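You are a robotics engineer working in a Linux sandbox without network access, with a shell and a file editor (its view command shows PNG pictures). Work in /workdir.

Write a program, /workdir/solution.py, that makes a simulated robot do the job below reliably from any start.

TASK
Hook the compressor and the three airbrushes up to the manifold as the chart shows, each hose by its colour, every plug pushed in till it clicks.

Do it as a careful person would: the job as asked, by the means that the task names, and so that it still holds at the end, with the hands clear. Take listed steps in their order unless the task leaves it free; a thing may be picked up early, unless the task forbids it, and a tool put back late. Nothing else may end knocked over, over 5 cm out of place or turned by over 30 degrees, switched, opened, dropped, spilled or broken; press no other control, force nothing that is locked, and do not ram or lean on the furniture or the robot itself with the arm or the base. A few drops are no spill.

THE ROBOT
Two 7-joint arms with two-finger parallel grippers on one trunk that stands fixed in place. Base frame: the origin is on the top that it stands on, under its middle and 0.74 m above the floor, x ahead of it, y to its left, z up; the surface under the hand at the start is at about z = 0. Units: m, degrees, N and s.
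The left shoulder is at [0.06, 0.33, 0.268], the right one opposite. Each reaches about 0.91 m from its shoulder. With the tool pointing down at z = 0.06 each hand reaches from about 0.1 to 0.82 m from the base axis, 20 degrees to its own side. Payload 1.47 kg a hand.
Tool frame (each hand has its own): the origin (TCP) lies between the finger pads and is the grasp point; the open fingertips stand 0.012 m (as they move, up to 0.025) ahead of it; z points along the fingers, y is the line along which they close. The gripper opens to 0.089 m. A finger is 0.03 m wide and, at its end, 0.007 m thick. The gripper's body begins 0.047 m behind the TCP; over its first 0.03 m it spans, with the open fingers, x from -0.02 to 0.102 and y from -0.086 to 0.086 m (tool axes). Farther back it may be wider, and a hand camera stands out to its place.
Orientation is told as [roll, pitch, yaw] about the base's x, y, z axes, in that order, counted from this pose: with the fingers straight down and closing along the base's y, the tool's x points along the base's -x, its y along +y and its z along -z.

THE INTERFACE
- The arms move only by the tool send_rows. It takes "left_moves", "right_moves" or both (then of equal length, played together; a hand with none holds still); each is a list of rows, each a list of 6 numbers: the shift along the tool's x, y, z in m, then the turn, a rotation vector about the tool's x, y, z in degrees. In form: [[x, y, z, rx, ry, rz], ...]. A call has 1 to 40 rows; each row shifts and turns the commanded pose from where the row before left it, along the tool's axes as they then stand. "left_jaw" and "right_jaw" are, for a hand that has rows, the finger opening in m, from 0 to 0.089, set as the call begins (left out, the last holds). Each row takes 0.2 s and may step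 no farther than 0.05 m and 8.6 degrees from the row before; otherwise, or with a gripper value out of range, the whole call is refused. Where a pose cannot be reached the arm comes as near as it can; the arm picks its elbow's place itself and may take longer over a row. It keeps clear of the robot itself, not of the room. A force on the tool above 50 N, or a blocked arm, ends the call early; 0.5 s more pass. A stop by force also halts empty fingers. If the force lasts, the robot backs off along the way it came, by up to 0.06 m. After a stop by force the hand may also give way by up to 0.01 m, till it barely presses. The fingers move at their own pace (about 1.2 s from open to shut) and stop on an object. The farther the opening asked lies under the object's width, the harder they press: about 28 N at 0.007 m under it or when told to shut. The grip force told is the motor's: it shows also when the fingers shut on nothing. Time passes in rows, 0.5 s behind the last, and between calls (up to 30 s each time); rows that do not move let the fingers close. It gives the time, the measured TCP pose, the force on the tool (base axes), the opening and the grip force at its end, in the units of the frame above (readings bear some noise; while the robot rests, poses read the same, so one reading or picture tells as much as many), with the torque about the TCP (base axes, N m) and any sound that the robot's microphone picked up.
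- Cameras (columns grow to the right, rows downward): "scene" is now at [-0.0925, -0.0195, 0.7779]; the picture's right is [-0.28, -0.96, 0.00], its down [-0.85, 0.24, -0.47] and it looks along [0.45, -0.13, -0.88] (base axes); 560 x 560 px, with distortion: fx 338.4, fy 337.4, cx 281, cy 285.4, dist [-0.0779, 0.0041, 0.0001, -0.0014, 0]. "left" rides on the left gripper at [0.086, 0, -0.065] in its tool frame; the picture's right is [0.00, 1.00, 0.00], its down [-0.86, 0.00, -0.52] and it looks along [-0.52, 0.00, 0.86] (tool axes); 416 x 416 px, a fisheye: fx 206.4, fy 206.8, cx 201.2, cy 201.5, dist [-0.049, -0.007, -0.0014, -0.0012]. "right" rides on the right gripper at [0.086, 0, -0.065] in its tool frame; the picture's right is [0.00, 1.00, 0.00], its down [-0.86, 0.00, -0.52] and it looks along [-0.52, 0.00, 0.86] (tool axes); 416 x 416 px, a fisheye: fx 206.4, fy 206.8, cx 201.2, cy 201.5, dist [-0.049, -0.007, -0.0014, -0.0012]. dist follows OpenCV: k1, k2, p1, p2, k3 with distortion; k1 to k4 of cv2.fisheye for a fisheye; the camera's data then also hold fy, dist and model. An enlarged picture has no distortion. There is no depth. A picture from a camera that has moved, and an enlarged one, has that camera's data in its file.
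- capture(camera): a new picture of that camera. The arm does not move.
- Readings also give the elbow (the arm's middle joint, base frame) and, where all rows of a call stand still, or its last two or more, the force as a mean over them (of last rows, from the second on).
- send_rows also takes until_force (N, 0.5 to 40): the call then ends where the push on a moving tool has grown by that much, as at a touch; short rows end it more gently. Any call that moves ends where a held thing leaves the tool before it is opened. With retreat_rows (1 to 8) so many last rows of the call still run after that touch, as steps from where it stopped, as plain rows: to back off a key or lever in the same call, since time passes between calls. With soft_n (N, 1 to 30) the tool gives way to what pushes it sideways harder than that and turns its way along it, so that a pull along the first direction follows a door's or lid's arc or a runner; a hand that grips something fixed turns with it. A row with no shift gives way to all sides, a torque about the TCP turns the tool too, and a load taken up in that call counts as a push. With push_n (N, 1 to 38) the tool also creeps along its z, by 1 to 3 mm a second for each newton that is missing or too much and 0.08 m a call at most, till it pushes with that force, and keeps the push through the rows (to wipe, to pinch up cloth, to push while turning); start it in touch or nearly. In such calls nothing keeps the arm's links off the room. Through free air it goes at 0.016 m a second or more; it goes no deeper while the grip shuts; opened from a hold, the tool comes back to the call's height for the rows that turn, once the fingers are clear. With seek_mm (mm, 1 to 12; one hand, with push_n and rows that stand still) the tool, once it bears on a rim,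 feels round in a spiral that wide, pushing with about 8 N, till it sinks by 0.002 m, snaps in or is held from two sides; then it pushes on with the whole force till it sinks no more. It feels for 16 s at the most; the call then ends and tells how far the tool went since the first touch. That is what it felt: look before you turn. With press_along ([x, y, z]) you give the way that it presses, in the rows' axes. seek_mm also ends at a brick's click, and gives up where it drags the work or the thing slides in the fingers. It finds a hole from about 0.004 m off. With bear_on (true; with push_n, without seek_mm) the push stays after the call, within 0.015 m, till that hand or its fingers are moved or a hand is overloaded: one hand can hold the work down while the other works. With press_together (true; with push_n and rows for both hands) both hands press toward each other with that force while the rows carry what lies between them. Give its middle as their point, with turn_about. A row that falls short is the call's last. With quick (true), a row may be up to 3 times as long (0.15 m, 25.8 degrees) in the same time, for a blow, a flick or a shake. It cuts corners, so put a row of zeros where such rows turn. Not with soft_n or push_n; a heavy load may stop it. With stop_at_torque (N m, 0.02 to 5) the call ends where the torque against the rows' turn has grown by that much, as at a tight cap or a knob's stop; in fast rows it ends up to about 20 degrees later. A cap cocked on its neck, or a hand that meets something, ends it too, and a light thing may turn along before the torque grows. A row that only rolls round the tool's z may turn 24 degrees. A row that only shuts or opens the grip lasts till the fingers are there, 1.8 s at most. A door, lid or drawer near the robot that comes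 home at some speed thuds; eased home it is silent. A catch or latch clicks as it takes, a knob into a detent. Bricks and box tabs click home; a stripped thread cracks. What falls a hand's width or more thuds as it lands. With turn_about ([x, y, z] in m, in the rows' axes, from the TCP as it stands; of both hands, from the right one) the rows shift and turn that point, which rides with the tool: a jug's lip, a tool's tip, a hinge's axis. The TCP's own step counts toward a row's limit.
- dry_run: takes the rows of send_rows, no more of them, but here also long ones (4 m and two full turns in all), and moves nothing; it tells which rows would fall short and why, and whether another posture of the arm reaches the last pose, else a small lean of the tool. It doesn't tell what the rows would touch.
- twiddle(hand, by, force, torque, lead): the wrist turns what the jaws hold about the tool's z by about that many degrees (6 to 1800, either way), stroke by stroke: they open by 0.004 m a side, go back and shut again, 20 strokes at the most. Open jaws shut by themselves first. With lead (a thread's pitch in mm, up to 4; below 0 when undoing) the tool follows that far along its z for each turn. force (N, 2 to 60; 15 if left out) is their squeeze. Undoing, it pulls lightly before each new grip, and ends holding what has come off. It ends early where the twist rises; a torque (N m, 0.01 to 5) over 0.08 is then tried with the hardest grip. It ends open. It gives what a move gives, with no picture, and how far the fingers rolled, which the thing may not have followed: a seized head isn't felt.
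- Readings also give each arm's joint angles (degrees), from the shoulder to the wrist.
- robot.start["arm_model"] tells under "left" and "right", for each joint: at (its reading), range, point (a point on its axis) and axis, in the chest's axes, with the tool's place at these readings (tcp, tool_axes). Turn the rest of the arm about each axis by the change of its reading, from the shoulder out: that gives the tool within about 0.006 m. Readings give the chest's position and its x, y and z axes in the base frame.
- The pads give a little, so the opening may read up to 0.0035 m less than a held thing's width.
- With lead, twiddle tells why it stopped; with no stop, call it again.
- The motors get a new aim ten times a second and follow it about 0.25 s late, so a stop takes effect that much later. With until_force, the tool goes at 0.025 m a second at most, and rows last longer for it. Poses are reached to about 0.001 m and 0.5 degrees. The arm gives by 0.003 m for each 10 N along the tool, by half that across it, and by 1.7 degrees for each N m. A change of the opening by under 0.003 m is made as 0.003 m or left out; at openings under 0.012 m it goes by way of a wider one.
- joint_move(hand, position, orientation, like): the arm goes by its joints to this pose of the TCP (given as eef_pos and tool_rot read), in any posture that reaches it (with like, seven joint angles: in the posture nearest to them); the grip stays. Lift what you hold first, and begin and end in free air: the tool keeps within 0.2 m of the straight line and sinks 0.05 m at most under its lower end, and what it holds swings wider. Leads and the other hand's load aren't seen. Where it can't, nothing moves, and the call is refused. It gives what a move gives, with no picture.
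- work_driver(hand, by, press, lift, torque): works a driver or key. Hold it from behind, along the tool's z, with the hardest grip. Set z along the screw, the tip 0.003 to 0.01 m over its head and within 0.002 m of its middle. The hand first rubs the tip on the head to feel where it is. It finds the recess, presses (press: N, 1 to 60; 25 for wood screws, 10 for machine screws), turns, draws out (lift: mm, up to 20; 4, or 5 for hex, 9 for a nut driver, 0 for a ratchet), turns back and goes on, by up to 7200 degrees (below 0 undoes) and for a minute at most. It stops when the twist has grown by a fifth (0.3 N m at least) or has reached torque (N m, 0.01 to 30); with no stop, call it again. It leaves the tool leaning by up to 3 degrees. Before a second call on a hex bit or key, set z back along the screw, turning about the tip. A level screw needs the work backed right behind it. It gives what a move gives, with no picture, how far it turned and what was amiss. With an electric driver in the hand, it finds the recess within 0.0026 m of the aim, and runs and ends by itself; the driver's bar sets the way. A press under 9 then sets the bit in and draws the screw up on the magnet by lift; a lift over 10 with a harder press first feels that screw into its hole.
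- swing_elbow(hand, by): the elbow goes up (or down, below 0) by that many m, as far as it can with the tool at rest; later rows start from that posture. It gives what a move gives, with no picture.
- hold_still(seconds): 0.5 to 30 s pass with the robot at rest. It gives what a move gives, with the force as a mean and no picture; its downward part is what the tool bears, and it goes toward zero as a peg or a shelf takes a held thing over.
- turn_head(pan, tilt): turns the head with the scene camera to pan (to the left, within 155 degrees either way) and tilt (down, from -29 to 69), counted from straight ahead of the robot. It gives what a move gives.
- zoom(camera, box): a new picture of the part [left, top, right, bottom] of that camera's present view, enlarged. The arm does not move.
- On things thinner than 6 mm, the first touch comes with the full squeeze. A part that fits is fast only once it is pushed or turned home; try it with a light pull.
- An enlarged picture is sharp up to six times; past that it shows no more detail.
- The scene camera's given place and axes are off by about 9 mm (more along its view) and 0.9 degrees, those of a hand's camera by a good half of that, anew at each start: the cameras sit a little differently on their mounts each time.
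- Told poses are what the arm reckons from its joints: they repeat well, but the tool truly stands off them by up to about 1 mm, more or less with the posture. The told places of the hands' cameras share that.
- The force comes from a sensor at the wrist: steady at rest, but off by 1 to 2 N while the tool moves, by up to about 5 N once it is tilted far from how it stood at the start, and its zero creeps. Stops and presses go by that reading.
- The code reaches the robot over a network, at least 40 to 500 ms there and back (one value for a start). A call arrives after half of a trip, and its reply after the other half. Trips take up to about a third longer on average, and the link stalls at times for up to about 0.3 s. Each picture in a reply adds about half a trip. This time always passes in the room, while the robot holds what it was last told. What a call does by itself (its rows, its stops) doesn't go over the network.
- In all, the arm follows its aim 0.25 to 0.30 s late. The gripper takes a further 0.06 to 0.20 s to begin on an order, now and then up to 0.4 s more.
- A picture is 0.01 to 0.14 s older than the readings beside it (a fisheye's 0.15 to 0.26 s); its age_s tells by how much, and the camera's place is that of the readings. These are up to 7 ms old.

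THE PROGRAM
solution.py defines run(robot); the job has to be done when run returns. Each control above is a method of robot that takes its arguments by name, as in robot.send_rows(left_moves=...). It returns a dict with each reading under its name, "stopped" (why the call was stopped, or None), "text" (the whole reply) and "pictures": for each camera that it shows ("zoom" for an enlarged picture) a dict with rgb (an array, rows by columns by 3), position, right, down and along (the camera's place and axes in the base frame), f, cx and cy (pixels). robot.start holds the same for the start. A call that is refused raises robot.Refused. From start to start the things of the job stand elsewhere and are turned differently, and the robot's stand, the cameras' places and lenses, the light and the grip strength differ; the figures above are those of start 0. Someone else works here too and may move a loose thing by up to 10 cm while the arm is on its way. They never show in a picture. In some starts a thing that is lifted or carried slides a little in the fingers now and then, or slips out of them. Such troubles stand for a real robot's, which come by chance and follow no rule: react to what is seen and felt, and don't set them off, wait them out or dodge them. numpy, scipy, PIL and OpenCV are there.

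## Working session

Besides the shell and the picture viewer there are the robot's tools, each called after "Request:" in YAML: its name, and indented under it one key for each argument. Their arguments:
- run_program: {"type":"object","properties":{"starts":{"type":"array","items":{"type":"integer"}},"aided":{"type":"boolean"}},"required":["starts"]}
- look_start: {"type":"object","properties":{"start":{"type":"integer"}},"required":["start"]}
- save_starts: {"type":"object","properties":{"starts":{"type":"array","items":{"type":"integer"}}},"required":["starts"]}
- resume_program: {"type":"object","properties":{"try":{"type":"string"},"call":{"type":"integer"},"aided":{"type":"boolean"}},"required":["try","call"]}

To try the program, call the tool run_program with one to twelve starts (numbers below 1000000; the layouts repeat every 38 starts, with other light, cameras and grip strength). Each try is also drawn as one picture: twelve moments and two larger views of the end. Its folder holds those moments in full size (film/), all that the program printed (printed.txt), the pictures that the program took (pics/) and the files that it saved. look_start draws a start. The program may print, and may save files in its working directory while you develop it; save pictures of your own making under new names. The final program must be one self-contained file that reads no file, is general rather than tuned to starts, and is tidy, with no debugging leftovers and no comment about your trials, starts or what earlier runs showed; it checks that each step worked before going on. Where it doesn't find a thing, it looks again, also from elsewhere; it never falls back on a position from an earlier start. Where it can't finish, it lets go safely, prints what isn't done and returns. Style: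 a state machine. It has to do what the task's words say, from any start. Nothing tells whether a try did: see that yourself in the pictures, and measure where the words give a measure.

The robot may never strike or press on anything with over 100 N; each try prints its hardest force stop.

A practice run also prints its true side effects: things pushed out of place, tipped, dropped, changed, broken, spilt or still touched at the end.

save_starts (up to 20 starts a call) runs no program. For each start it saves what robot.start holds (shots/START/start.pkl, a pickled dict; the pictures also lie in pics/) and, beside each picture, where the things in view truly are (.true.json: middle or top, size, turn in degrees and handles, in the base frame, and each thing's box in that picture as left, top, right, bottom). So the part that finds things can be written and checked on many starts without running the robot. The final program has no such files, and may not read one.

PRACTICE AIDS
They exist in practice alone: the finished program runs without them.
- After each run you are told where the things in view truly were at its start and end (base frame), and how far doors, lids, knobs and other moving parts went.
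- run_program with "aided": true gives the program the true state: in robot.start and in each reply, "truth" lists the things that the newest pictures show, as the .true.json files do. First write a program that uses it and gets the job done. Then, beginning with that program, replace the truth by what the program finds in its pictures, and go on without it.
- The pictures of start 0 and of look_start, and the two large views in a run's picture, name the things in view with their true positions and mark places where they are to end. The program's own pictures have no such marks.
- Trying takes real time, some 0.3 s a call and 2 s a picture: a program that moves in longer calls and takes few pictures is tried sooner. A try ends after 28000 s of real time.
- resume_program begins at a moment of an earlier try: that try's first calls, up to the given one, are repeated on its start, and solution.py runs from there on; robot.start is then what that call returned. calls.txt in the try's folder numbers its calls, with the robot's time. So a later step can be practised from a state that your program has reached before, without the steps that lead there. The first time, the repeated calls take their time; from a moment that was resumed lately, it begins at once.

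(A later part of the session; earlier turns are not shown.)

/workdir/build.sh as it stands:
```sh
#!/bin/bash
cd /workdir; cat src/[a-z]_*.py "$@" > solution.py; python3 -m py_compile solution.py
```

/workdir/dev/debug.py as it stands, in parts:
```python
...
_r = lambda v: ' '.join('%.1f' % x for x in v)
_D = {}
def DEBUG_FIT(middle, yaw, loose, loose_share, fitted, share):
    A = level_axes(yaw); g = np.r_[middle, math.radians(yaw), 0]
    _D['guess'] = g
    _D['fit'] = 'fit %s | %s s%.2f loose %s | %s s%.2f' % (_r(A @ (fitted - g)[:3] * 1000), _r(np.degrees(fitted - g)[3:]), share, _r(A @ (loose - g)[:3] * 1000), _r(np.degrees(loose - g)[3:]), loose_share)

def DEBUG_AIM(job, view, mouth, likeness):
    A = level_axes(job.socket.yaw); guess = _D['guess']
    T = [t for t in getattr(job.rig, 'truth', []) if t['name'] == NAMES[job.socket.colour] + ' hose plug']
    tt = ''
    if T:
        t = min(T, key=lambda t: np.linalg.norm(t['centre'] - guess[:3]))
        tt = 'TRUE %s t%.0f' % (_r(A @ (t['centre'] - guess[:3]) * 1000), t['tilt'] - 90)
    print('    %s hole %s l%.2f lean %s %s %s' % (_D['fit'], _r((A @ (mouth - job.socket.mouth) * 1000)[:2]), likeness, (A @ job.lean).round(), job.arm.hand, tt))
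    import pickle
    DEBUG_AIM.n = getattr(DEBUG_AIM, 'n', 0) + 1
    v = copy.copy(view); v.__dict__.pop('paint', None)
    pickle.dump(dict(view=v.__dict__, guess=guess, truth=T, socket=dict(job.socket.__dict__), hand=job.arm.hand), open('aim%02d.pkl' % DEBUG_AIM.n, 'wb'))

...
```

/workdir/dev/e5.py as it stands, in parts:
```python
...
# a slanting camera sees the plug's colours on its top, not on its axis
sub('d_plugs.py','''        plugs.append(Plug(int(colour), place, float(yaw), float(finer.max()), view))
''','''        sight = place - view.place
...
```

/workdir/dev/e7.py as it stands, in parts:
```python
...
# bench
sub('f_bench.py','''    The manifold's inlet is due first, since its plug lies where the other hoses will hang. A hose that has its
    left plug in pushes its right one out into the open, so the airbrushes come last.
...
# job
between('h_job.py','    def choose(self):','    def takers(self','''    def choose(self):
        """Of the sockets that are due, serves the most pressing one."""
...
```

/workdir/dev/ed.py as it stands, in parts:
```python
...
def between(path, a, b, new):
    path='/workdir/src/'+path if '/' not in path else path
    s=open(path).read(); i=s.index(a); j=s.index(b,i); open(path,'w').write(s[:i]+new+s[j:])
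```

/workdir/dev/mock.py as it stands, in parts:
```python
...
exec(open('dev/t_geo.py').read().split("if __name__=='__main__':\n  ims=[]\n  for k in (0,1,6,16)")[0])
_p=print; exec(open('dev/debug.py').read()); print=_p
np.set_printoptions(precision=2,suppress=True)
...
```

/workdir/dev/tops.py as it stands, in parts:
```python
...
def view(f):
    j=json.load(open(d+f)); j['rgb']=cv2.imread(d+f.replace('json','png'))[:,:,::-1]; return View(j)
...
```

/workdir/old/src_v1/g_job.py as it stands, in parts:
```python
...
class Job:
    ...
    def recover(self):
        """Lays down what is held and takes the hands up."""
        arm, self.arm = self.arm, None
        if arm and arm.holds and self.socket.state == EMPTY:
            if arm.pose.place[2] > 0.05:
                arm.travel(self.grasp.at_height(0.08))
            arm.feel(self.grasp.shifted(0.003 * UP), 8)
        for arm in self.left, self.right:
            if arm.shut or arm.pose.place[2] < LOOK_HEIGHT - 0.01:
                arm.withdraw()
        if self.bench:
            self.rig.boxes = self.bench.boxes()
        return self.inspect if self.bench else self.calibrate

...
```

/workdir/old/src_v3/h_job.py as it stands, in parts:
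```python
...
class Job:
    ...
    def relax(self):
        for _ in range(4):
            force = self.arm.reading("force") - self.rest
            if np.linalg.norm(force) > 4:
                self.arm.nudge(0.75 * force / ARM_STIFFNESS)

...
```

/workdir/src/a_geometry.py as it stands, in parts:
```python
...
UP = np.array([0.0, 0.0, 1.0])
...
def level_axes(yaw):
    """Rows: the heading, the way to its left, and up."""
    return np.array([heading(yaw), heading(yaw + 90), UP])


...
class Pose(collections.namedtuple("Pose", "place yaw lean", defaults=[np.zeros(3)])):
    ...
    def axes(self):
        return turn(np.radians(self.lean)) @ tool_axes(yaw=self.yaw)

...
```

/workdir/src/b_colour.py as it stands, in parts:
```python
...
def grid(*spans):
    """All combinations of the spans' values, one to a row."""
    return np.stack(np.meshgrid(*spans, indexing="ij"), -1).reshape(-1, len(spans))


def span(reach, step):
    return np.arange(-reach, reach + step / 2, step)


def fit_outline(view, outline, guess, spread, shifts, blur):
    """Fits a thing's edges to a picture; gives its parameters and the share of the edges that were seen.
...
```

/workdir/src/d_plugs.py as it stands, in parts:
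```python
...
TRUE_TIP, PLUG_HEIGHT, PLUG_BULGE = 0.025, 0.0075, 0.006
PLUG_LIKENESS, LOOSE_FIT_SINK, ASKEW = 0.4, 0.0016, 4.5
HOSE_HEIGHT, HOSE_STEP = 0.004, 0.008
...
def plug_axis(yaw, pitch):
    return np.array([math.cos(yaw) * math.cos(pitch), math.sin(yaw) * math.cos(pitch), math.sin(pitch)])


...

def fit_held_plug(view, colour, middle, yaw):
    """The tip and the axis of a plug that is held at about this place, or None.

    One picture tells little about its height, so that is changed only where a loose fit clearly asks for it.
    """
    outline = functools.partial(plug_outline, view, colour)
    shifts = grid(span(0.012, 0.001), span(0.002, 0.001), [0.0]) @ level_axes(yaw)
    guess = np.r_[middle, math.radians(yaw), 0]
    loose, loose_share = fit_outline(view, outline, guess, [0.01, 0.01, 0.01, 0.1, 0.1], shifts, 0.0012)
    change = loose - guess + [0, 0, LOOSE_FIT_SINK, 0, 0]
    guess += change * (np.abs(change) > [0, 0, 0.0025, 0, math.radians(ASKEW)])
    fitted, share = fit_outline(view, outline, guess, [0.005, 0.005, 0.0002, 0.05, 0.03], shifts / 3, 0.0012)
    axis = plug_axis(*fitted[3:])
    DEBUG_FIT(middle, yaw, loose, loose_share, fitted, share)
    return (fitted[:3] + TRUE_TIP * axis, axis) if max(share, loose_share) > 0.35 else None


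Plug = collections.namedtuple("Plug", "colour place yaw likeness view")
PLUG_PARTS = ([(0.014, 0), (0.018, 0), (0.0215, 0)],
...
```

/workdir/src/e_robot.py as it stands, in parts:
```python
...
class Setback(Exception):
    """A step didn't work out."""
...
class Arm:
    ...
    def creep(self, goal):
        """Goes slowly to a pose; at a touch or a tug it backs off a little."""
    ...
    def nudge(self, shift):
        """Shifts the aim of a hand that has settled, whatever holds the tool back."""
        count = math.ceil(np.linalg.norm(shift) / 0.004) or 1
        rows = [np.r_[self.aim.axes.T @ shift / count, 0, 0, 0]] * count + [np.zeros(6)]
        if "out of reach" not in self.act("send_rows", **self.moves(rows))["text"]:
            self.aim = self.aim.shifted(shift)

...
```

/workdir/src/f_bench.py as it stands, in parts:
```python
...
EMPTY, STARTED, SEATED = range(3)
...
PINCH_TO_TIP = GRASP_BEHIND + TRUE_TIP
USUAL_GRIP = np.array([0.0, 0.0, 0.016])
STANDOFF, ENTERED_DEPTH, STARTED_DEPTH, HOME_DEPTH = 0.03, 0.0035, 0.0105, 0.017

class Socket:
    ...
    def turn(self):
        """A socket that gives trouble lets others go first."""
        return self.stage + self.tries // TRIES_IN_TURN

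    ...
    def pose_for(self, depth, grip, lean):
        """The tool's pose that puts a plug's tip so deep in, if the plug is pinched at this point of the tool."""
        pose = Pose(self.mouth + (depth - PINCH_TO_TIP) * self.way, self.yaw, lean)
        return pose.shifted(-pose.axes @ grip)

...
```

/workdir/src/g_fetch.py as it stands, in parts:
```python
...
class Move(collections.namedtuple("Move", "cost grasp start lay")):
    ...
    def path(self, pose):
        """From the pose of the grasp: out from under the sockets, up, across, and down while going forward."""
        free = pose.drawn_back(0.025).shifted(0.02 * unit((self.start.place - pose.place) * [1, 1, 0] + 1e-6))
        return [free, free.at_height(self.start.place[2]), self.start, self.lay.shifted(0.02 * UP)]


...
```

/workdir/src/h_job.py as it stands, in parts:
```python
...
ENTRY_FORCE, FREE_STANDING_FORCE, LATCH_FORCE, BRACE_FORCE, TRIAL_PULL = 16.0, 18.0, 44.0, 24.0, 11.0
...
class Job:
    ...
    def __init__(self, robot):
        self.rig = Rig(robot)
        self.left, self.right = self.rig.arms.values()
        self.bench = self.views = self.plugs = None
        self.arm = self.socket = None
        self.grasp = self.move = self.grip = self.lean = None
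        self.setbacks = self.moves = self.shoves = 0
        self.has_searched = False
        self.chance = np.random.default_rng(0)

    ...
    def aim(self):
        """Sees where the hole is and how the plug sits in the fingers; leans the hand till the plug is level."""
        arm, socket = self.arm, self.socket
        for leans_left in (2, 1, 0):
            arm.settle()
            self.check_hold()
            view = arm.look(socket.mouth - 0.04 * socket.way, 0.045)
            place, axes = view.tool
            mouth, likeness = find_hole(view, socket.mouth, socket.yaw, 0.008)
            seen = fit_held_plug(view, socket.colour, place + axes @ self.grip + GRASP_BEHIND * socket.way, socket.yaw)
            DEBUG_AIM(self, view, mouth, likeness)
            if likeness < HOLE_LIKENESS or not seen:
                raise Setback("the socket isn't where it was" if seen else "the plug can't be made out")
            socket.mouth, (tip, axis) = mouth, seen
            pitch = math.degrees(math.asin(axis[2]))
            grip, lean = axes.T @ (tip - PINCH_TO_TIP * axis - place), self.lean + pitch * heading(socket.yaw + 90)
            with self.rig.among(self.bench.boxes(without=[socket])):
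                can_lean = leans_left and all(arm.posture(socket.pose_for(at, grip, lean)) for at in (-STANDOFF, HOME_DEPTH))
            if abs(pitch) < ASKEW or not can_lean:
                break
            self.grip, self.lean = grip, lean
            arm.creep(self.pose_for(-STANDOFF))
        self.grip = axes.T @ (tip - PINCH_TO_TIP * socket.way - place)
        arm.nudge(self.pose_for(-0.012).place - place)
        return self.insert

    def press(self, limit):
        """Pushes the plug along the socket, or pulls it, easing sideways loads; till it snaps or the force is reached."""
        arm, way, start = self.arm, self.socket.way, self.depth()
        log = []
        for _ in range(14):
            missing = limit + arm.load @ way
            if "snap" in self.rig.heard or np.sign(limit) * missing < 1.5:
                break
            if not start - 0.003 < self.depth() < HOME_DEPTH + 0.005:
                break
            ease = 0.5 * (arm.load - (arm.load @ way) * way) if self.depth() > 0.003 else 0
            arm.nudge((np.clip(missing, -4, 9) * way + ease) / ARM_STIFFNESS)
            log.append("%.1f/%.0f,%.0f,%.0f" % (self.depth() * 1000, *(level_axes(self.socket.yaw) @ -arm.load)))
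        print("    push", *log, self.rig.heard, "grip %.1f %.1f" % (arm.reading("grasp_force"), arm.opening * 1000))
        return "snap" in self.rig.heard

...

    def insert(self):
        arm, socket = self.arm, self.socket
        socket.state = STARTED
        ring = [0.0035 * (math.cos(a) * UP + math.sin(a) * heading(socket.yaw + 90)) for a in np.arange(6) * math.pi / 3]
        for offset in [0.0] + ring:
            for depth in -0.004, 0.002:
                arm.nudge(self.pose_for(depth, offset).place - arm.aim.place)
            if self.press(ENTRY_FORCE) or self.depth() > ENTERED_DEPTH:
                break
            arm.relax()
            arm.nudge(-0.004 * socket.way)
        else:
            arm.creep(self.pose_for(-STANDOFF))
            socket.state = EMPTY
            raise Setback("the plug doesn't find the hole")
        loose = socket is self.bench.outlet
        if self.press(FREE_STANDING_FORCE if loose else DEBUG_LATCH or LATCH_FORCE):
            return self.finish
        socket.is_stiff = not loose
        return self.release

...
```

```bash
cd /workdir && cp -r src old/src_v6 && cat > dev/e8.py <<'EOF'
import sys; sys.path.insert(0,'dev'); from ed import *
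between('d_plugs.py','def fit_held_plug','Plug = collections', '''def fit_held_plug(view, colour, middle, yaw):
    """The tip and the axis of a plug that is held at about this place, or None.

    One picture tells little about its height. A plug that is held nose down lay propped up on a hose, so it is higher.
    """
    outline = functools.partial(plug_outline, view, colour)
    shifts = grid(span(0.012, 0.001), span(0.002, 0.001), [0.0]) @ level_axes(yaw)
    guesses = [np.r_[middle + PLUG_HEIGHT * max(-pitch, 0) * UP, math.radians(yaw), pitch]
               for pitch in np.radians([0, 6, -7, -14])]
    fits = [fit_outline(view, outline, guess, [0.005, 0.005, 0.0002, 0.05, 0.04], shifts, 0.0012) for guess in guesses]
    fitted, share = max(fits, key=lambda fit: fit[1] - 0.6 * abs(fit[0][4]))
    axis = plug_axis(*fitted[3:])
    DEBUG_FIT(middle, yaw, fitted, share)
    return (fitted[:3] + TRUE_TIP * axis, axis) if share > 0.25 else None


''')
sub('d_plugs.py','PLUG_LIKENESS, LOOSE_FIT_SINK, ASKEW = 0.4, 0.0016, 4.5','PLUG_LIKENESS, ASKEW = 0.4, 4.5')
sub('dev/debug.py','def DEBUG_FIT(middle, yaw, loose, loose_share, fitted, share):','def DEBUG_FIT(middle, yaw, fitted, share):')
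between('dev/debug.py',"    _D['fit'] =","\ndef DEBUG_AIM","""    _D['fit'] = 'fit %s | %s s%.2f' % (_r(A @ (fitted - g)[:3] * 1000), _r(np.degrees(fitted - g)[3:]), share)
""")
sub('f_bench.py','STANDOFF, ENTERED_DEPTH, STARTED_DEPTH, HOME_DEPTH = 0.03, 0.0035, 0.0105, 0.017',
 'STANDOFF, RIM_DEPTH, ENTERED_DEPTH, STARTED_DEPTH, HOME_DEPTH = 0.03, 0.002, 0.0035, 0.0105, 0.017')
sub('h_job.py','''        self.grip = axes.T @ (tip - PINCH_TO_TIP * socket.way - place)
''','''        self.grip = axes.T @ (tip - PINCH_TO_TIP * socket.way - place)
        self.sight = axes.T @ (tip - view.place) / ((tip - view.place) @ socket.way)
''')
sub('h_job.py','self.grasp = self.move = self.grip = self.lean = None','self.grasp = self.move = self.grip = self.lean = self.sight = None')
between('h_job.py','    def insert(self):','        loose = socket is self.bench.outlet\n        if self.press(FREE','''    def insert(self):
        """If the tip meets the rim, the depth of that touch tells where it lies on the camera's line of sight."""
        arm, socket = self.arm, self.socket
        socket.state = STARTED
        ring = [turn(angle * socket.way) @ (0.0035 * UP) for angle in np.radians([0, 180, 60, 240, 120, 300])]
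        for attempt, offset in enumerate([0.0, 0.0] + ring):
            for depth in -0.004, RIM_DEPTH:
                arm.nudge(self.pose_for(depth, offset).place - arm.aim.place)
            if self.press(ENTRY_FORCE) or self.depth() > ENTERED_DEPTH:
                break
            lead = RIM_DEPTH - self.depth()
            arm.relax()
            arm.nudge(-0.004 * socket.way)
            if attempt == 0:
                self.grip = self.grip + lead * self.sight
        else:
            arm.creep(self.pose_for(-STANDOFF))
            socket.state = EMPTY
            raise Setback("the plug doesn't find the hole")
''')
EOF
python dev/e8.py && ./build.sh dev/debug.py && grep -h "push" runs/03[01]*/log.txt | awk '{print $2}' | sort | cut -d/ -f1 | sort -n | uniq -c | head -40 | tr '\n' ' '; grep -h -A8 "fit" runs/030*/log.txt | grep -B1 -A7 "push [0-3]\.[0-9]/1[0-9]" | cut -c1-200 | head -60
```

```text
      1 -5.6       2 -5.5       2 -5.4       1 -5.3       1 -5.2       2 -5.1       3 -5.0       1 -4.5       1 -4.0       1 -3.8       1 -3.7       1 -3.6       1 -2.1       3 -1.9       1 -1.7       1 -1.6       1 -1.2       1 -0.4       5 []       1 0.6       3 0.7       2 0.8       2 0.9      12 1.0       6 1.1       6 1.2       2 1.3       1 1.4       2 1.5       2 1.6       1 1.9       2 2.0       1 2.1       2 2.3       1 2.5       2 2.6       1 2.7       1 2.8       1 3.0       2 3.1     push 2.6/9,4,-4 2.8/18,9,-8 [] grip 27.4 14.8
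    push 1.0/12,3,-3 1.0/15,4,-4 [] grip 27.9 14.8
    push 1.0/12,3,-2 0.9/16,4,-3 [] grip 27.8 14.8
    push 0.8/11,2,-2 0.9/16,3,-4 [] grip 28.3 14.8
    push 0.9/12,2,-2 0.9/16,3,-4 [] grip 28.1 14.8
    push 1.0/14,5,-5 1.0/16,6,-5 [] grip 27.9 14.8
    push 4.0/4,-3,3 8.5/8,1,-0 9.4/16,4,-4 [] grip 28.2 14.8
    push 10.3/22,3,-5 15.4/22,2,-2 ['snap'] grip 28.4 14.8
--
    fit -0.3 -0.3 -0.1 | -0.5 0.2 s0.80 loose 0.9 -0.3 -1.2 | -0.4 1.2 s0.80 hole -2.2 -0.7 l0.75 lean [0. 0. 0.] left TRUE -1.3 0.0 -0.1 t0
    push 2.3/9,-3,-4 8.6/7,-2,-4 9.2/15,-4,-6 [] grip 27.8 14.8
    push 10.5/20,-4,-5 14.5/21,-1,-2 ['snap'] grip 27.9 14.8
port 3: the blue plug is in
--
    fit 0.5 0.0 -0.0 | 0.2 1.3 s0.93 loose 0.7 0.0 -0.2 | 0.2 1.4 s0.93 hole -2.5 -0.3 l0.76 lean [0. 0. 0.] left TRUE -1.1 0.1 0.5 t1
    push 3.1/10,-3,-5 6.3/10,-1,-3 9.0/10,-1,-1 10.1/15,-2,-3 [] grip 28.0 14.8
    push 11.5/23,-4,-7 15.7/24,-2,-3 ['snap'] grip 27.8 14.8
port 2: the pink plug is in
    relaxed [-1. -0. -0.]
    fit 0.3 0.0 -0.0 | 0.0 -0.3 s0.80 loose 0.7 -0.0 -0.4 | 0.1 -0.2 s0.80 hole -2.9 0.1 l0.75 lean [0. 0. 0.] left TRUE -0.7 -0.3 0.9 t0
    push 5.2/5,-1,-2 9.2/7,1,-2 10.8/17,-1,-6 [] grip 28.1 16.0
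    push [] grip 28.1 16.0
    relaxed [-1. -0. -0.]
--
    push 4.3/8,-0,-1 5.2/16,-1,-5 [] grip 27.9 14.8
    push 1.0/14,-1,-2 0.9/16,-2,-3 [] grip 27.6 14.8
    push 0.6/14,-2,-3 0.7/15,-1,-3 [] grip 27.9 14.8
    push 0.7/13,-2,-4 0.7/15,-1,-5 [] grip 28.2 14.8
    push 1.6/13,-2,-6 1.7/17,-2,-6 [] grip 27.9 14.8
    push 2.1/10,-3,-3 2.4/18,-6,-6 [] grip 28.0 14.8
    push 1.1/11,-2,-2 1.2/17,-3,-5 [] grip 27.9 14.8
insert: the plug doesn't find the hole
--
    fit 1.7 -0.0 -0.1 | 0.2 0.5 s0.73 loose 3.5 -0.0 -1.7 | 0.2 1.8 s0.90 hole 0.2 -0.1 l0.75 lean [0. 0. 0.] left TRUE 1.0 0.6 -0.6 t1
    push 2.8/12,-3,-6 2.8/17,-5,-8 [] grip 28.2 14.8
    push 4.4/6,-1,3 8.8/9,-1,-1 9.4/16,-2,-4 [] grip 27.5 14.8
    push 10.8/25,-4,-6 15.3/25,-2,-2 ['snap'] grip 28.4 14.8
port 1: the teal plug is in
    relaxed [-3.  1.  0.]
    drift right [-26.   2.  26.   0.  14.  -1. -11.] err 0.001 [ 0.37 -0.4   0.15] t943
    drift right [-27.   8.  27.   1.  16.  -4. -13.] err 0.001 [ 0.39 -0.3   0.15] t949
    fit 0.2 -0.2 -0.1 | -0.4 1.9 s0.63 loose 1.7 -0.2 -1.6 | -0.4 3.2 s0.77 hole -3.0 0.7 l0.73 lean [0. 0. 0.] right TRUE 0.5 -0.8 -0.4 t3
--
    fit 0.1 -0.3 -0.1 | -0.6 -1.3 s0.73 loose 1.3 -0.3 -1.3 | -0.7 -0.5 s0.83 hole -2.9 0.6 l0.73 lean [0. 0. 0.] right TRUE 0.9 -1.2 -1.1 t0
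    push 1.0/19,-0,-6 [] grip 27.4 14.8
    push 1.2/19,-1,-5 [] grip 27.3 14.8
    push 1.1/19,1,-6 [] grip 27.7 14.8
    push 1.2/19,1,-6 [] grip 28.5 14.8
    push 1.3/19,1,-5 [] grip 28.2 14.8
    push 5.0/9,-2,-6 8.6/10,-1,-3 9.6/17,0,-4 [] grip 28.0 14.8
    push 11.0/26,-0,-6 15.6/28,-0,-2 ['snap'] grip 27.5 14.8
teal airbrush: the teal plug is in
--
    fit -1.2 -0.1 -0.1 | -0.4 0.3 s0.53 loose 2.4 -0.2 -3.3 | -0.3 2.7 s0.83 hole -1.1 0.2 l0.77 lean [0. 0. 0.] right TRUE 1.2 0.2 -0.2 t0
    push 3.3/9,3,-4 8.4/5,0,-1 10.6/12,2,-4 11.3/16,4,-4 [] grip 28.0 14.9
    push 12.2/21,2,-4 15.9/23,3,-3 ['snap'] grip 28.3 14.9
--
    fit -1.0 -0.5 -0.0 | -1.4 -0.9 s0.70 loose -0.5 -0.5 -0.5 | -1.3 -0.5 s0.73 hole -2.4 0.2 l0.78 lean [0. 0. 0.] right TRUE 0.4 0.9 -0.1 t0
    push 3.7/12,1,-6 6.4/10,1,-2 9.8/11,1,-2 10.5/16,-0,-4 [] grip 28.3 14.9
    push 11.9/26,0,-6 16.1/30,0,-4 ['snap'] grip 27.9 14.9
```

```bash
cd /workdir && cat > dev/e9.py <<'EOF'
import sys; sys.path.insert(0,'dev'); from ed import *
sub('f_bench.py','0.03, 0.002, 0.0035, 0.0105, 0.017','0.03, 0.001, 0.0035, 0.0105, 0.017')
sub('h_job.py','for depth in -0.004, RIM_DEPTH:','for depth in -0.004, 2 * RIM_DEPTH:')
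sub('h_job.py','lead = RIM_DEPTH - self.depth()','lead = max(RIM_DEPTH - self.depth(), 0)')
sub('h_job.py','(0.0035 * UP)','(0.003 * UP)')
sub('h_job.py','if self.depth() > 0.003 else 0','if self.depth() > 2 * RIM_DEPTH else 0')
EOF
python dev/e9.py && ./build.sh dev/debug.py && python dev/tops.py 031_start10
```

```text
17
```

Request:
run_program:
  starts: [0,1,3,5,7,11]
  aided: true

```text
start 0: the program ran to its end; ended at 962 s after 617 calls; force stops 0; side effects: none; picture: runs/032_start0/film.png
truly, at the start (base frame, m): black airbrush hose middle [0.306, -0.003, 0.006]; black hose plug middle [0.404, 0.192, 0.007], turned -17.0 degrees; black hose plug middle [0.151, -0.157, 0.008], turned -64.0 degrees; pink airbrush hose middle [0.333, -0.123, 0.004]; pink hose plug middle [0.299, 0.171, 0.007], turned 7.0 degrees; pink hose plug middle [0.369, -0.417, 0.007], turned 2.0 degrees; blue airbrush hose middle [0.327, -0.283, 0.005]; blue hose plug middle [0.395, 0.005, 0.007], turned -9.0 degrees; blue hose plug middle [0.291, -0.575, 0.007], turned 6.0 degrees; teal airbrush hose middle [0.202, -0.104, 0.003]; teal hose plug middle [0.185, 0.239, 0.007], turned 3.0 degrees; teal hose plug middle [0.219, -0.447, 0.007], turned 3.0 degrees; pink airbrush middle [0.468, -0.27, 0.103], turned -90.0 degrees; blue airbrush middle [0.468, -0.355, 0.103], turned -90.0 degrees; hook-up chart middle [0.608, -0.23, 0.188], turned -93.0 degrees; teal airbrush middle [0.468, -0.44, 0.103], turned -90.0 degrees
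truly, at the end (base frame, m): black airbrush hose middle [0.356, 0.097, 0.03]; black hose plug middle [0.515, 0.13, 0.055], turned -90.0 degrees; black hose plug middle [0.414, 0.035, 0.055], turned 91.0 degrees; pink airbrush hose middle [0.27, -0.202, 0.039]; pink hose plug middle [0.414, -0.085, 0.055], turned -90.0 degrees; pink hose plug middle [0.414, -0.27, 0.093], turned -91.0 degrees; blue airbrush hose middle [0.266, -0.25, 0.044]; blue hose plug middle [0.414, -0.145, 0.055], turned -88.0 degrees; blue hose plug middle [0.414, -0.355, 0.093], turned 92.0 degrees; teal airbrush hose middle [0.269, -0.233, 0.044]; teal hose plug middle [0.414, -0.025, 0.055], turned 92.0 degrees; teal hose plug middle [0.414, -0.44, 0.093], turned -89.0 degrees; teal airbrush middle [0.468, -0.44, 0.103], turned -90.0 degrees; blue airbrush middle [0.468, -0.355, 0.103], turned -90.0 degrees; pink airbrush middle [0.468, -0.27, 0.103], turned -90.0 degrees; hook-up chart middle [0.608, -0.23, 0.188], turned -93.0 degrees
All plugs have clicked in.

start 1: the program ran to its end; ended at 1189 s after 613 calls; force stops 0; side effects: none; picture: runs/032_start1/film.png
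truly, at the start (base frame, m): black airbrush hose middle [0.429, 0.076, 0.004]; black hose plug middle [0.384, 0.294, 0.007], turned 12.0 degrees; black hose plug middle [0.475, -0.142, 0.007], turned 12.0 degrees; pink airbrush hose middle [0.412, -0.163, 0.004]; pink hose plug middle [0.43, 0.135, 0.008], turned -13.0 degrees; pink hose plug middle [0.4, -0.461, 0.007], turned -3.0 degrees; blue airbrush hose middle [0.336, 0.008, 0.004]; blue hose plug middle [0.299, 0.304, 0.007], turned 7.0 degrees; blue hose plug middle [0.375, -0.287, 0.007], turned 7.0 degrees; teal airbrush hose middle [0.22, -0.134, 0.003]; teal hose plug middle [0.277, 0.205, 0.007], turned -10.0 degrees; teal hose plug middle [0.163, -0.472, 0.007], turned -10.0 degrees; blue airbrush middle [0.518, -0.305, 0.103], turned -90.0 degrees; pink airbrush middle [0.518, -0.22, 0.103], turned -90.0 degrees; teal airbrush middle [0.518, -0.39, 0.103], turned -90.0 degrees; bench compressor middle [0.581, 0.221, 0.061], turned -85.0 degrees
truly, at the end (base frame, m): black airbrush hose middle [0.355, 0.147, 0.032]; black hose plug middle [0.475, 0.211, 0.055], turned -85.0 degrees; black hose plug middle [0.464, 0.085, 0.055], turned -90.0 degrees; pink airbrush hose middle [0.32, -0.135, 0.032]; pink hose plug middle [0.464, -0.035, 0.055], turned 89.0 degrees; pink hose plug middle [0.464, -0.22, 0.093], turned 92.0 degrees; blue airbrush hose middle [0.317, -0.208, 0.04]; blue hose plug middle [0.464, -0.095, 0.055], turned -90.0 degrees; blue hose plug middle [0.464, -0.305, 0.093], turned -92.0 degrees; teal airbrush hose middle [0.317, -0.183, 0.042]; teal hose plug middle [0.464, 0.025, 0.055], turned -89.0 degrees; teal hose plug middle [0.464, -0.39, 0.093], turned 91.0 degrees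; teal airbrush middle [0.518, -0.39, 0.103], turned -90.0 degrees; blue airbrush middle [0.518, -0.305, 0.103], turned -90.0 degrees; pink airbrush middle [0.518, -0.22, 0.103], turned -90.0 degrees; bench compressor middle [0.581, 0.221, 0.061], turned -85.0 degrees
All plugs have clicked in.

start 3: the program ran to its end; ended at 1230 s after 629 calls; force stops 0; side effects: none; picture: runs/032_start3/film.png
truly, at the start (base frame, m): black airbrush hose middle [0.411, -0.04, 0.004]; black hose plug middle [0.43, 0.182, 0.007], turned -5.0 degrees; black hose plug middle [0.392, -0.262, 0.007], turned -5.0 degrees; pink airbrush hose middle [0.367, -0.11, 0.004]; pink hose plug middle [0.362, 0.189, 0.007], turned -1.0 degrees; pink hose plug middle [0.378, -0.407, 0.007], turned 2.0 degrees; blue airbrush hose middle [0.334, -0.014, 0.004]; blue hose plug middle [0.352, 0.284, 0.007], turned -5.0 degrees; blue hose plug middle [0.317, -0.311, 0.007], turned -3.0 degrees; teal airbrush hose middle [0.275, -0.069, 0.003]; teal hose plug middle [0.281, 0.274, 0.007], turned -1.0 degrees; teal hose plug middle [0.27, -0.412, 0.007], turned -1.0 degrees; pink airbrush middle [0.518, -0.22, 0.103], turned -90.0 degrees; blue airbrush middle [0.518, -0.305, 0.103], turned -90.0 degrees; teal airbrush middle [0.518, -0.39, 0.103], turned -90.0 degrees; hook-up chart middle [0.68, -0.125, 0.188], turned -94.0 degrees
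truly, at the end (base frame, m): black airbrush hose middle [0.381, 0.116, 0.032]; black hose plug middle [0.516, 0.166, 0.055], turned -54.0 degrees; black hose plug middle [0.464, 0.085, 0.055], turned 92.0 degrees; pink airbrush hose middle [0.323, -0.144, 0.039]; pink hose plug middle [0.464, -0.035, 0.055], turned 93.0 degrees; pink hose plug middle [0.464, -0.22, 0.093], turned -87.0 degrees; blue airbrush hose middle [0.32, -0.203, 0.037]; blue hose plug middle [0.464, -0.095, 0.055], turned 90.0 degrees; blue hose plug middle [0.464, -0.305, 0.093], turned 90.0 degrees; teal airbrush hose middle [0.319, -0.179, 0.04]; teal hose plug middle [0.464, 0.025, 0.055], turned -88.0 degrees; teal hose plug middle [0.464, -0.39, 0.093], turned 90.0 degrees; teal airbrush middle [0.518, -0.39, 0.103], turned -90.0 degrees; blue airbrush middle [0.518, -0.305, 0.103], turned -90.0 degrees; pink airbrush middle [0.518, -0.22, 0.103], turned -90.0 degrees; bench compressor middle [0.601, 0.229, 0.061], turned -54.0 degrees
All plugs have clicked in.

start 5: the program ran to its end; ended at 1120 s after 658 calls; force stops 0; side effects: none; picture: runs/032_start5/film.png
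truly, at the start (base frame, m): black airbrush hose middle [0.408, 0.169, 0.004]; black hose plug middle [0.373, 0.389, 0.007], turned 9.0 degrees; black hose plug middle [0.443, -0.051, 0.007], turned 9.0 degrees; pink airbrush hose middle [0.362, 0.044, 0.004]; pink hose plug middle [0.306, 0.337, 0.007], turned 11.0 degrees; pink hose plug middle [0.419, -0.248, 0.007], turned 11.0 degrees; blue airbrush hose middle [0.322, -0.053, 0.004]; blue hose plug middle [0.297, 0.244, 0.007], turned 5.0 degrees; blue hose plug middle [0.348, -0.35, 0.007], turned 5.0 degrees; teal airbrush hose middle [0.214, 0.032, 0.003]; teal hose plug middle [0.254, 0.373, 0.007], turned -7.0 degrees; teal hose plug middle [0.174, -0.309, 0.007], turned -7.0 degrees; pink airbrush middle [0.518, -0.17, 0.103], turned -90.0 degrees; blue airbrush middle [0.518, -0.255, 0.103], turned -90.0 degrees; teal airbrush middle [0.518, -0.34, 0.103], turned -90.0 degrees; hook-up chart middle [0.664, -0.085, 0.188], turned -92.0 degrees
truly, at the end (base frame, m): black airbrush hose middle [0.353, 0.23, 0.037]; black hose plug middle [0.458, 0.294, 0.055], turned 64.0 degrees; black hose plug middle [0.464, 0.135, 0.055], turned 90.0 degrees; pink airbrush hose middle [0.324, -0.094, 0.035]; pink hose plug middle [0.464, 0.015, 0.055], turned 90.0 degrees; pink hose plug middle [0.464, -0.17, 0.093], turned 90.0 degrees; blue airbrush hose middle [0.318, -0.161, 0.038]; blue hose plug middle [0.464, -0.045, 0.055], turned -88.0 degrees; blue hose plug middle [0.464, -0.255, 0.093], turned 92.0 degrees; teal airbrush hose middle [0.318, -0.127, 0.038]; teal hose plug middle [0.464, 0.075, 0.055], turned -86.0 degrees; teal hose plug middle [0.464, -0.34, 0.092], turned 95.0 degrees; teal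 airbrush middle [0.518, -0.34, 0.103], turned -90.0 degrees; blue airbrush middle [0.518, -0.255, 0.103], turned -90.0 degrees; bench compressor middle [0.553, 0.248, 0.061], turned -115.0 degrees; pink airbrush middle [0.518, -0.17, 0.103], turned -90.0 degrees
All plugs have clicked in.

start 7: the program ran to its end; ended at 986 s after 580 calls; force stops 0; side effects: none; picture: runs/032_start7/film.png
truly, at the start (base frame, m): black airbrush hose middle [0.468, -0.021, 0.004]; black hose plug middle [0.504, 0.199, 0.007], turned -9.0 degrees; black hose plug middle [0.433, -0.242, 0.007], turned -9.0 degrees; pink airbrush hose middle [0.409, 0.015, 0.004]; pink hose plug middle [0.458, 0.309, 0.007], turned -9.0 degrees; pink hose plug middle [0.361, -0.279, 0.007], turned -9.0 degrees; blue airbrush hose middle [0.339, -0.169, 0.004]; blue hose plug middle [0.397, 0.119, 0.007], turned -24.0 degrees; blue hose plug middle [0.336, -0.465, 0.007], turned 1.0 degrees; teal airbrush hose middle [0.283, -0.08, 0.003]; teal hose plug middle [0.332, 0.26, 0.007], turned -11.0 degrees; teal hose plug middle [0.238, -0.42, 0.007], turned -8.0 degrees; pink airbrush middle [0.518, -0.22, 0.103], turned -90.0 degrees; blue airbrush middle [0.518, -0.305, 0.103], turned -90.0 degrees; hook-up chart middle [0.67, -0.114, 0.188], turned -93.0 degrees; teal airbrush middle [0.518, -0.39, 0.103], turned -90.0 degrees
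truly, at the end (base frame, m): black airbrush hose middle [0.408, 0.139, 0.029]; black hose plug middle [0.561, 0.199, 0.055], turned -12.0 degrees; black hose plug middle [0.464, 0.085, 0.055], turned 90.0 degrees; pink airbrush hose middle [0.32, -0.151, 0.041]; pink hose plug middle [0.464, -0.035, 0.055], turned -89.0 degrees; pink hose plug middle [0.464, -0.22, 0.093], turned -91.0 degrees; blue airbrush hose middle [0.318, -0.211, 0.038]; blue hose plug middle [0.464, -0.095, 0.055], turned -88.0 degrees; blue hose plug middle [0.464, -0.305, 0.093], turned 92.0 degrees; teal airbrush hose middle [0.318, -0.177, 0.04]; teal hose plug middle [0.464, 0.025, 0.055], turned -89.0 degrees; teal hose plug middle [0.464, -0.39, 0.092], turned 95.0 degrees; teal airbrush middle [0.518, -0.39, 0.103], turned -90.0 degrees; blue airbrush middle [0.518, -0.305, 0.103], turned -90.0 degrees; pink airbrush middle [0.518, -0.22, 0.103], turned -90.0 degrees
All plugs have clicked in.

start 11: the program ran to its end; ended at 1190 s after 615 calls; force stops 0; side effects: none; picture: runs/032_start11/film.png
truly, at the start (base frame, m): black airbrush hose middle [0.451, 0.023, 0.004]; black hose plug middle [0.431, 0.245, 0.007], turned 5.0 degrees; black hose plug middle [0.471, -0.199, 0.007], turned 5.0 degrees; pink airbrush hose middle [0.395, -0.144, 0.005]; pink hose plug middle [0.428, 0.148, 0.007], turned 2.0 degrees; pink hose plug middle [0.385, -0.438, 0.007], turned 11.0 degrees; blue airbrush hose middle [0.384, -0.085, 0.004]; blue hose plug middle [0.337, 0.208, 0.007], turned 6.0 degrees; blue hose plug middle [0.439, -0.375, 0.007], turned 4.0 degrees; teal airbrush hose middle [0.216, -0.009, 0.003]; teal hose plug middle [0.233,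 0.333, 0.007], turned -3.0 degrees; teal hose plug middle [0.2, -0.352, 0.007], turned -3.0 degrees; teal airbrush middle [0.518, -0.44, 0.103], turned -90.0 degrees; blue airbrush middle [0.518, -0.355, 0.103], turned -90.0 degrees; pink airbrush middle [0.518, -0.27, 0.103], turned -90.0 degrees; bench compressor middle [0.62, 0.176, 0.061], turned -70.0 degrees
truly, at the end (base frame, m): black airbrush hose middle [0.38, 0.086, 0.033]; black hose plug middle [0.52, 0.14, 0.055], turned 110.0 degrees; black hose plug middle [0.464, 0.035, 0.055], turned -90.0 degrees; pink airbrush hose middle [0.323, -0.201, 0.044]; pink hose plug middle [0.464, -0.085, 0.055], turned -91.0 degrees; pink hose plug middle [0.464, -0.27, 0.093], turned -90.0 degrees; blue airbrush hose middle [0.322, -0.249, 0.04]; blue hose plug middle [0.464, -0.145, 0.055], turned 93.0 degrees; blue hose plug middle [0.464, -0.355, 0.093], turned 87.0 degrees; teal airbrush hose middle [0.319, -0.229, 0.036]; teal hose plug middle [0.464, -0.025, 0.055], turned -86.0 degrees; teal hose plug middle [0.464, -0.44, 0.093], turned 89.0 degrees; teal airbrush middle [0.518, -0.44, 0.103], turned -90.0 degrees; blue airbrush middle [0.518, -0.355, 0.103], turned -90.0 degrees; pink airbrush middle [0.518, -0.27, 0.103], turned -90.0 degrees
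All plugs have clicked in.
```

```bash
cd /workdir && for s in 0 1 3 5 7 11; do echo "== $s"; grep -v "^    " runs/032_start$s/log.txt | grep -v "plug is in\|  hold\|  regrip" | cut -c1-190; done
```

```text
== 0
  fetch manifold IN [ 0.155 -0.156] -148: right plug l0.01 lean(15, 0) at [ 0.164 -0.151] -148 to [ 0.249 -0.088] -119 h0.11 -> [ 0.25  -0.098] -119 c0.18 t33
  fetch port 3 [0.395 0.004] 80: right plug l0.01 lean(15, 0) at [ 0.393 -0.006] -100 to [ 0.252 -0.022] -86 h0.11 -> [ 0.258 -0.013] 94 c0.12 t308
fetch: there is no room for the fingers
  fetch port 3 [0.395 0.004] 80: right hose l0.10 lean(0, 15) at [ 0.38  -0.098] -100 to [ 0.26  -0.112] -86 h0.10 -> [ 0.252 -0.009] 94 c0.17 t339
  fetch port 2 [0.301 0.17 ] 90: left hose l0.15 lean(0, 0) at [0.31  0.019] 95 to [ 0.28  -0.131] 109 h0.10 -> [0.242 0.015] 89 c0.42 t462
  fetch port 1 [0.188 0.236] 92: left plug l0.01 lean(12, -25) at [0.189 0.225] 92 to [0.329 0.255] 81 h0.11 -> [0.325 0.263] 81 c0.16 t585
  fetch port 1 [0.327 0.262] 80: left hose l0.30 lean(0, 0) at [ 0.256 -0.022] 65 to [ 0.241 -0.307] 66 h0.10 -> [ 0.309 -0.023] 84 c0.62 t636
All plugs have clicked in.
== 1
  fetch manifold IN [ 0.474 -0.141] -79: left hose l0.31 lean(0, 0) at [0.409 0.161] 101 to [0.364 0.251] 39 h0.10 -> [0.363 0.008] -61 c0.47 t47
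  fetch manifold IN [ 0.413 -0.046] -63: left hose l0.09 lean(0, 0) at [0.376 0.034] 114 to [ 0.301 -0.056] 70 h0.10 -> [ 0.27  -0.139] -110 c0.19 t108
  fetch port 3 [0.297 0.302] 98: left hose l0.25 lean(0, 0) at [0.326 0.057] 99 to [ 0.251 -0.168] 137 h0.10 -> [0.19  0.039] 78 c0.38 t435
  fetch port 3 [0.269 0.078] 78: right hose l0.17 lean(0, 0) at [ 0.247 -0.088] -92 to [ 0.337 -0.208] -77 h0.10 -> [ 0.296 -0.045] 107 c0.23 t507
  fetch port 2 [0.427 0.127] 82: left hose l0.07 lean(0, 0) at [0.421 0.055] 81 to [ 0.391 -0.065] 93 h0.10 -> [0.387 0.007] 93 c0.15 t654
  fetch teal airbrush [ 0.166 -0.478] -95: right plug l0.01 lean(0, 18) at [ 0.167 -0.467] -95 to [ 0.272 -0.494] -94 h0.10 -> [ 0.272 -0.505] -94 c0.11 t1050
All plugs have clicked in.
== 3
  fetch manifold IN [ 0.393 -0.26 ] -96: right hose l0.06 lean(0, 0) at [ 0.4   -0.205] -98 to [ 0.22 -0.04] -134 h0.10 -> [ 0.181 -0.08 ] -134 c0.19 t44
  fetch port 3 [0.352 0.282] 84: left hose l0.26 lean(0, 0) at [0.333 0.02 ] 81 to [ 0.198 -0.175] 137 h0.10 -> [0.173 0.036] 64 c0.38 t201
  fetch port 2 [0.361 0.187] 89: left hose l0.12 lean(0, 0) at [0.364 0.067] 95 to [ 0.229 -0.068] 114 h0.10 -> [0.179 0.042] 114 c0.23 t362
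  fetch port 1 [0.279 0.273] 85: left plug l0.01 lean(15, 0) at [0.279 0.262] 85 to [0.345 0.321] 85 h0.11 -> [0.339 0.33 ] 85 c0.11 t520
  fetch compressor [0.5   0.278] 2: left hose l0.06 lean(0, 0) at [0.444 0.271] 13 to [0.384 0.331] 81 h0.10 -> [0.393 0.386] 81 c0.16 t656
  fetch pink airbrush [ 0.404 -0.479] -65: right hose l0.06 lean(0, 0) at [ 0.381 -0.428] -63 to [ 0.441 -0.458] -80 h0.10 -> [ 0.451 -0.513] -80 c0.11 t897
  fetch teal airbrush [ 0.239 -0.375] -60: right plug l0.01 lean(-15, 0) at [ 0.234 -0.366] -60 to [ 0.315 -0.425] -81 h0.11 -> [ 0.31  -0.434] -81 c0.12 t1107
All plugs have clicked in.
== 5
  fetch manifold IN [ 0.441 -0.05 ] -82: left hose l0.07 lean(0, 28) at [0.433 0.022] 97 to [ 0.269 -0.067] 77 h0.10 -> [ 0.252 -0.138] -103 c0.24 t36
fetch: the fingers don't get down to the bench 0.0044
  fetch manifold IN [ 0.441 -0.05 ] -83: left hose l0.15 lean(0, 0) at [0.414 0.099] 105 to [0.279 0.084] 73 h0.10 -> [ 0.255 -0.06 ] -68 c0.24 t73
  fetch port 3 [0.292 0.243] 92: left hose l0.15 lean(0, 0) at [0.313 0.093] 95 to [0.388 0.078] 86 h0.10 -> [0.38  0.224] 123 c0.21 t363
  fetch port 3 [0.369 0.228] 100: left hose l0.12 lean(0, 0) at [0.386 0.109] 97 to [ 0.296 -0.026] 99 h0.10 -> [0.276 0.093] 99 c0.23 t415
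  fetch port 2 [0.303 0.337] 100: left hose l0.26 lean(0, 0) at [0.341 0.077] 94 to [ 0.356 -0.148] 125 h0.10 -> [0.288 0.094] 90 c0.40 t542
  fetch port 1 [0.251 0.372] 83: left plug l0.01 lean(15, 0) at [0.25  0.361] 83 to [0.331 0.39 ] 78 h0.11 -> [0.327 0.399] 78 c0.11 t670
  fetch pink airbrush [ 0.507 -0.419] -63: right hose l0.18 lean(0, 0) at [ 0.417 -0.259] -55 to [ 0.372 -0.289] -89 h0.10 -> [ 0.433 -0.434] -23 c0.21 t792
  fetch teal airbrush [ 0.182 -0.342] -73: right hose l0.12 lean(0, -28) at [ 0.151 -0.226] -72 to [ 0.316 -0.285] -81 h0.10 -> [ 0.334 -0.405] -81 c0.23 t987
All plugs have clicked in.
== 7
  fetch manifold IN [ 0.433 -0.24 ] -101: right hose l0.09 lean(0, 0) at [ 0.452 -0.154] -99 to [ 0.242 -0.019] -143 h0.10 -> [ 0.172 -0.072] -143 c0.22 t37
  fetch port 3 [0.397 0.118] 67: left hose l0.07 lean(0, 0) at [0.37  0.052] 67 to [ 0.25  -0.023] 102 h0.10 -> [0.235 0.047] 102 c0.17 t340
  fetch port 2 [0.457 0.307] 79: left hose l0.26 lean(0, 0) at [0.41  0.048] 75 to [ 0.2   -0.087] 134 h0.10 -> [0.21  0.108] 49 c0.60 t471
  fetch port 2 [0.184 0.178] 82: left hose l0.06 lean(0, 0) at [0.179 0.122] 87 to [0.254 0.062] 109 h0.10 -> [0.236 0.115] 109 c0.12 t538
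  fetch teal airbrush [ 0.243 -0.405] -101: right plug l0.01 lean(-15, 0) at [ 0.245 -0.394] -101 to [ 0.311 -0.439] -84 h0.11 -> [ 0.306 -0.447] -84 c0.10 t875
All plugs have clicked in.
== 11
  fetch manifold IN [ 0.471 -0.197] -86: left hose l0.39 lean(0, 0) at [0.439 0.192] 98 to [0.379 0.222] 2 h0.10 -> [ 0.396 -0.013] -51 c0.60 t55
  fetch port 3 [0.339 0.209] 93: right hose l0.22 lean(0, 0) at [ 0.358 -0.005] -90 to [ 0.328 -0.215] -54 h0.10 -> [ 0.269 -0.022] 83 c0.35 t378
  fetch port 2 [0.426 0.153] 83: left hose l0.15 lean(0, 0) at [0.421 0.002] 90 to [ 0.286 -0.133] 109 h0.10 -> [0.253 0.012] 79 c0.50 t539
  fetch port 1 [0.236 0.335] 88: left plug l0.01 lean(12, 25) at [0.235 0.324] 88 to [0.33  0.277] 79 h0.11 -> [0.327 0.287] 79 c0.14 t692
  fetch blue airbrush [ 0.524 -0.531] -35: right hose l0.12 lean(0, 0) at [ 0.427 -0.46 ] -41 to [ 0.412 -0.475] -78 h0.10 -> [ 0.436 -0.593] -78 c0.15 t837
  fetch teal airbrush [ 0.205 -0.429] -68: right plug l0.01 lean(0, 18) at [ 0.201 -0.419] -68 to [ 0.29  -0.462] -82 h0.10 -> [ 0.292 -0.472] -82 c0.12 t1054
All plugs have clicked in.
```

```bash
cd /workdir && cat runs/0[123]*/log.txt | grep -v "^ " | grep -v "plug is in\|All plugs" | sed 's/[0-9.]\{3,\}//g' | cut -c1-110 | sort | uniq -c | sort -rn | head -40; grep -l "lost\|leaves the tool\|left the" runs/*/log.txt; grep -h "^   \[" runs/03[12]*/log.txt | cut -c1-200
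```

```text
     17 brace: the left arm finds no way
     15 fetch: there is no room for the fingers
     14 survey: the left camera doesn't find the row of 4 sockets
     13 choose: no plug or hose can be taken
     10 regrip: the right hand was held up on its way, or lost its load
     10 regrip: the right hand can't reach the plug
      8 pick: there is no room for the fingers
      7 carry: the left hand was held up on its way, or lost its load
      6 press_home: the plug doesn't click
      6 insert: the plug doesn't find the hole
      6 fetch: the fingers don't get down to the bench 
      5 fetch: the left hand was held up on its way, or lost its load
      5 fetch: the fingers didn't close on what they should 
      4 fetch: the right arm finds no way
      4 fetch: the fingers came down on something 
      3 pick: the fingers don't get down to the bench 
      2 inspect: the left arm was stopped: stopped (left hand): the force on the tool passed its limit at 62 N (the re
      2 Not done: no plug has clicked into compressor
      1 regrip: the plug isn't between the fingers
      1 port 3: the plug has come out
      1 pick: the fingers came down on something 
      1 inspect: the left arm was stopped: stopped (left hand): the force on the tool passed its limit at 71 N (the re
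      1 inspect: the left arm was stopped: stopped (left hand): the force on the tool passed its limit at 64 N (the re
      1 fetch: the right hand was held up on its way, or lost its load
      1 compressor: the plug has come out
      1 aim: the socket isn't where it was
      1 aim: the plug can't be made out
      1 Not done: no plug has clicked into teal airbrush, compressor
      1 Not done: no plug has clicked into pink airbrush, blue airbrush, teal airbrush, compressor
      1 Not done: no plug has clicked into pink airbrush, blue airbrush
      1 Not done: no plug has clicked into pink airbrush
      1 Not done: no plug has clicked into any socket
runs/018_start12/log.txt
runs/018_start19/log.txt
runs/018_start9/log.txt
runs/021_start9/log.txt
runs/030_start16/log.txt
runs/030_start17/log.txt
```

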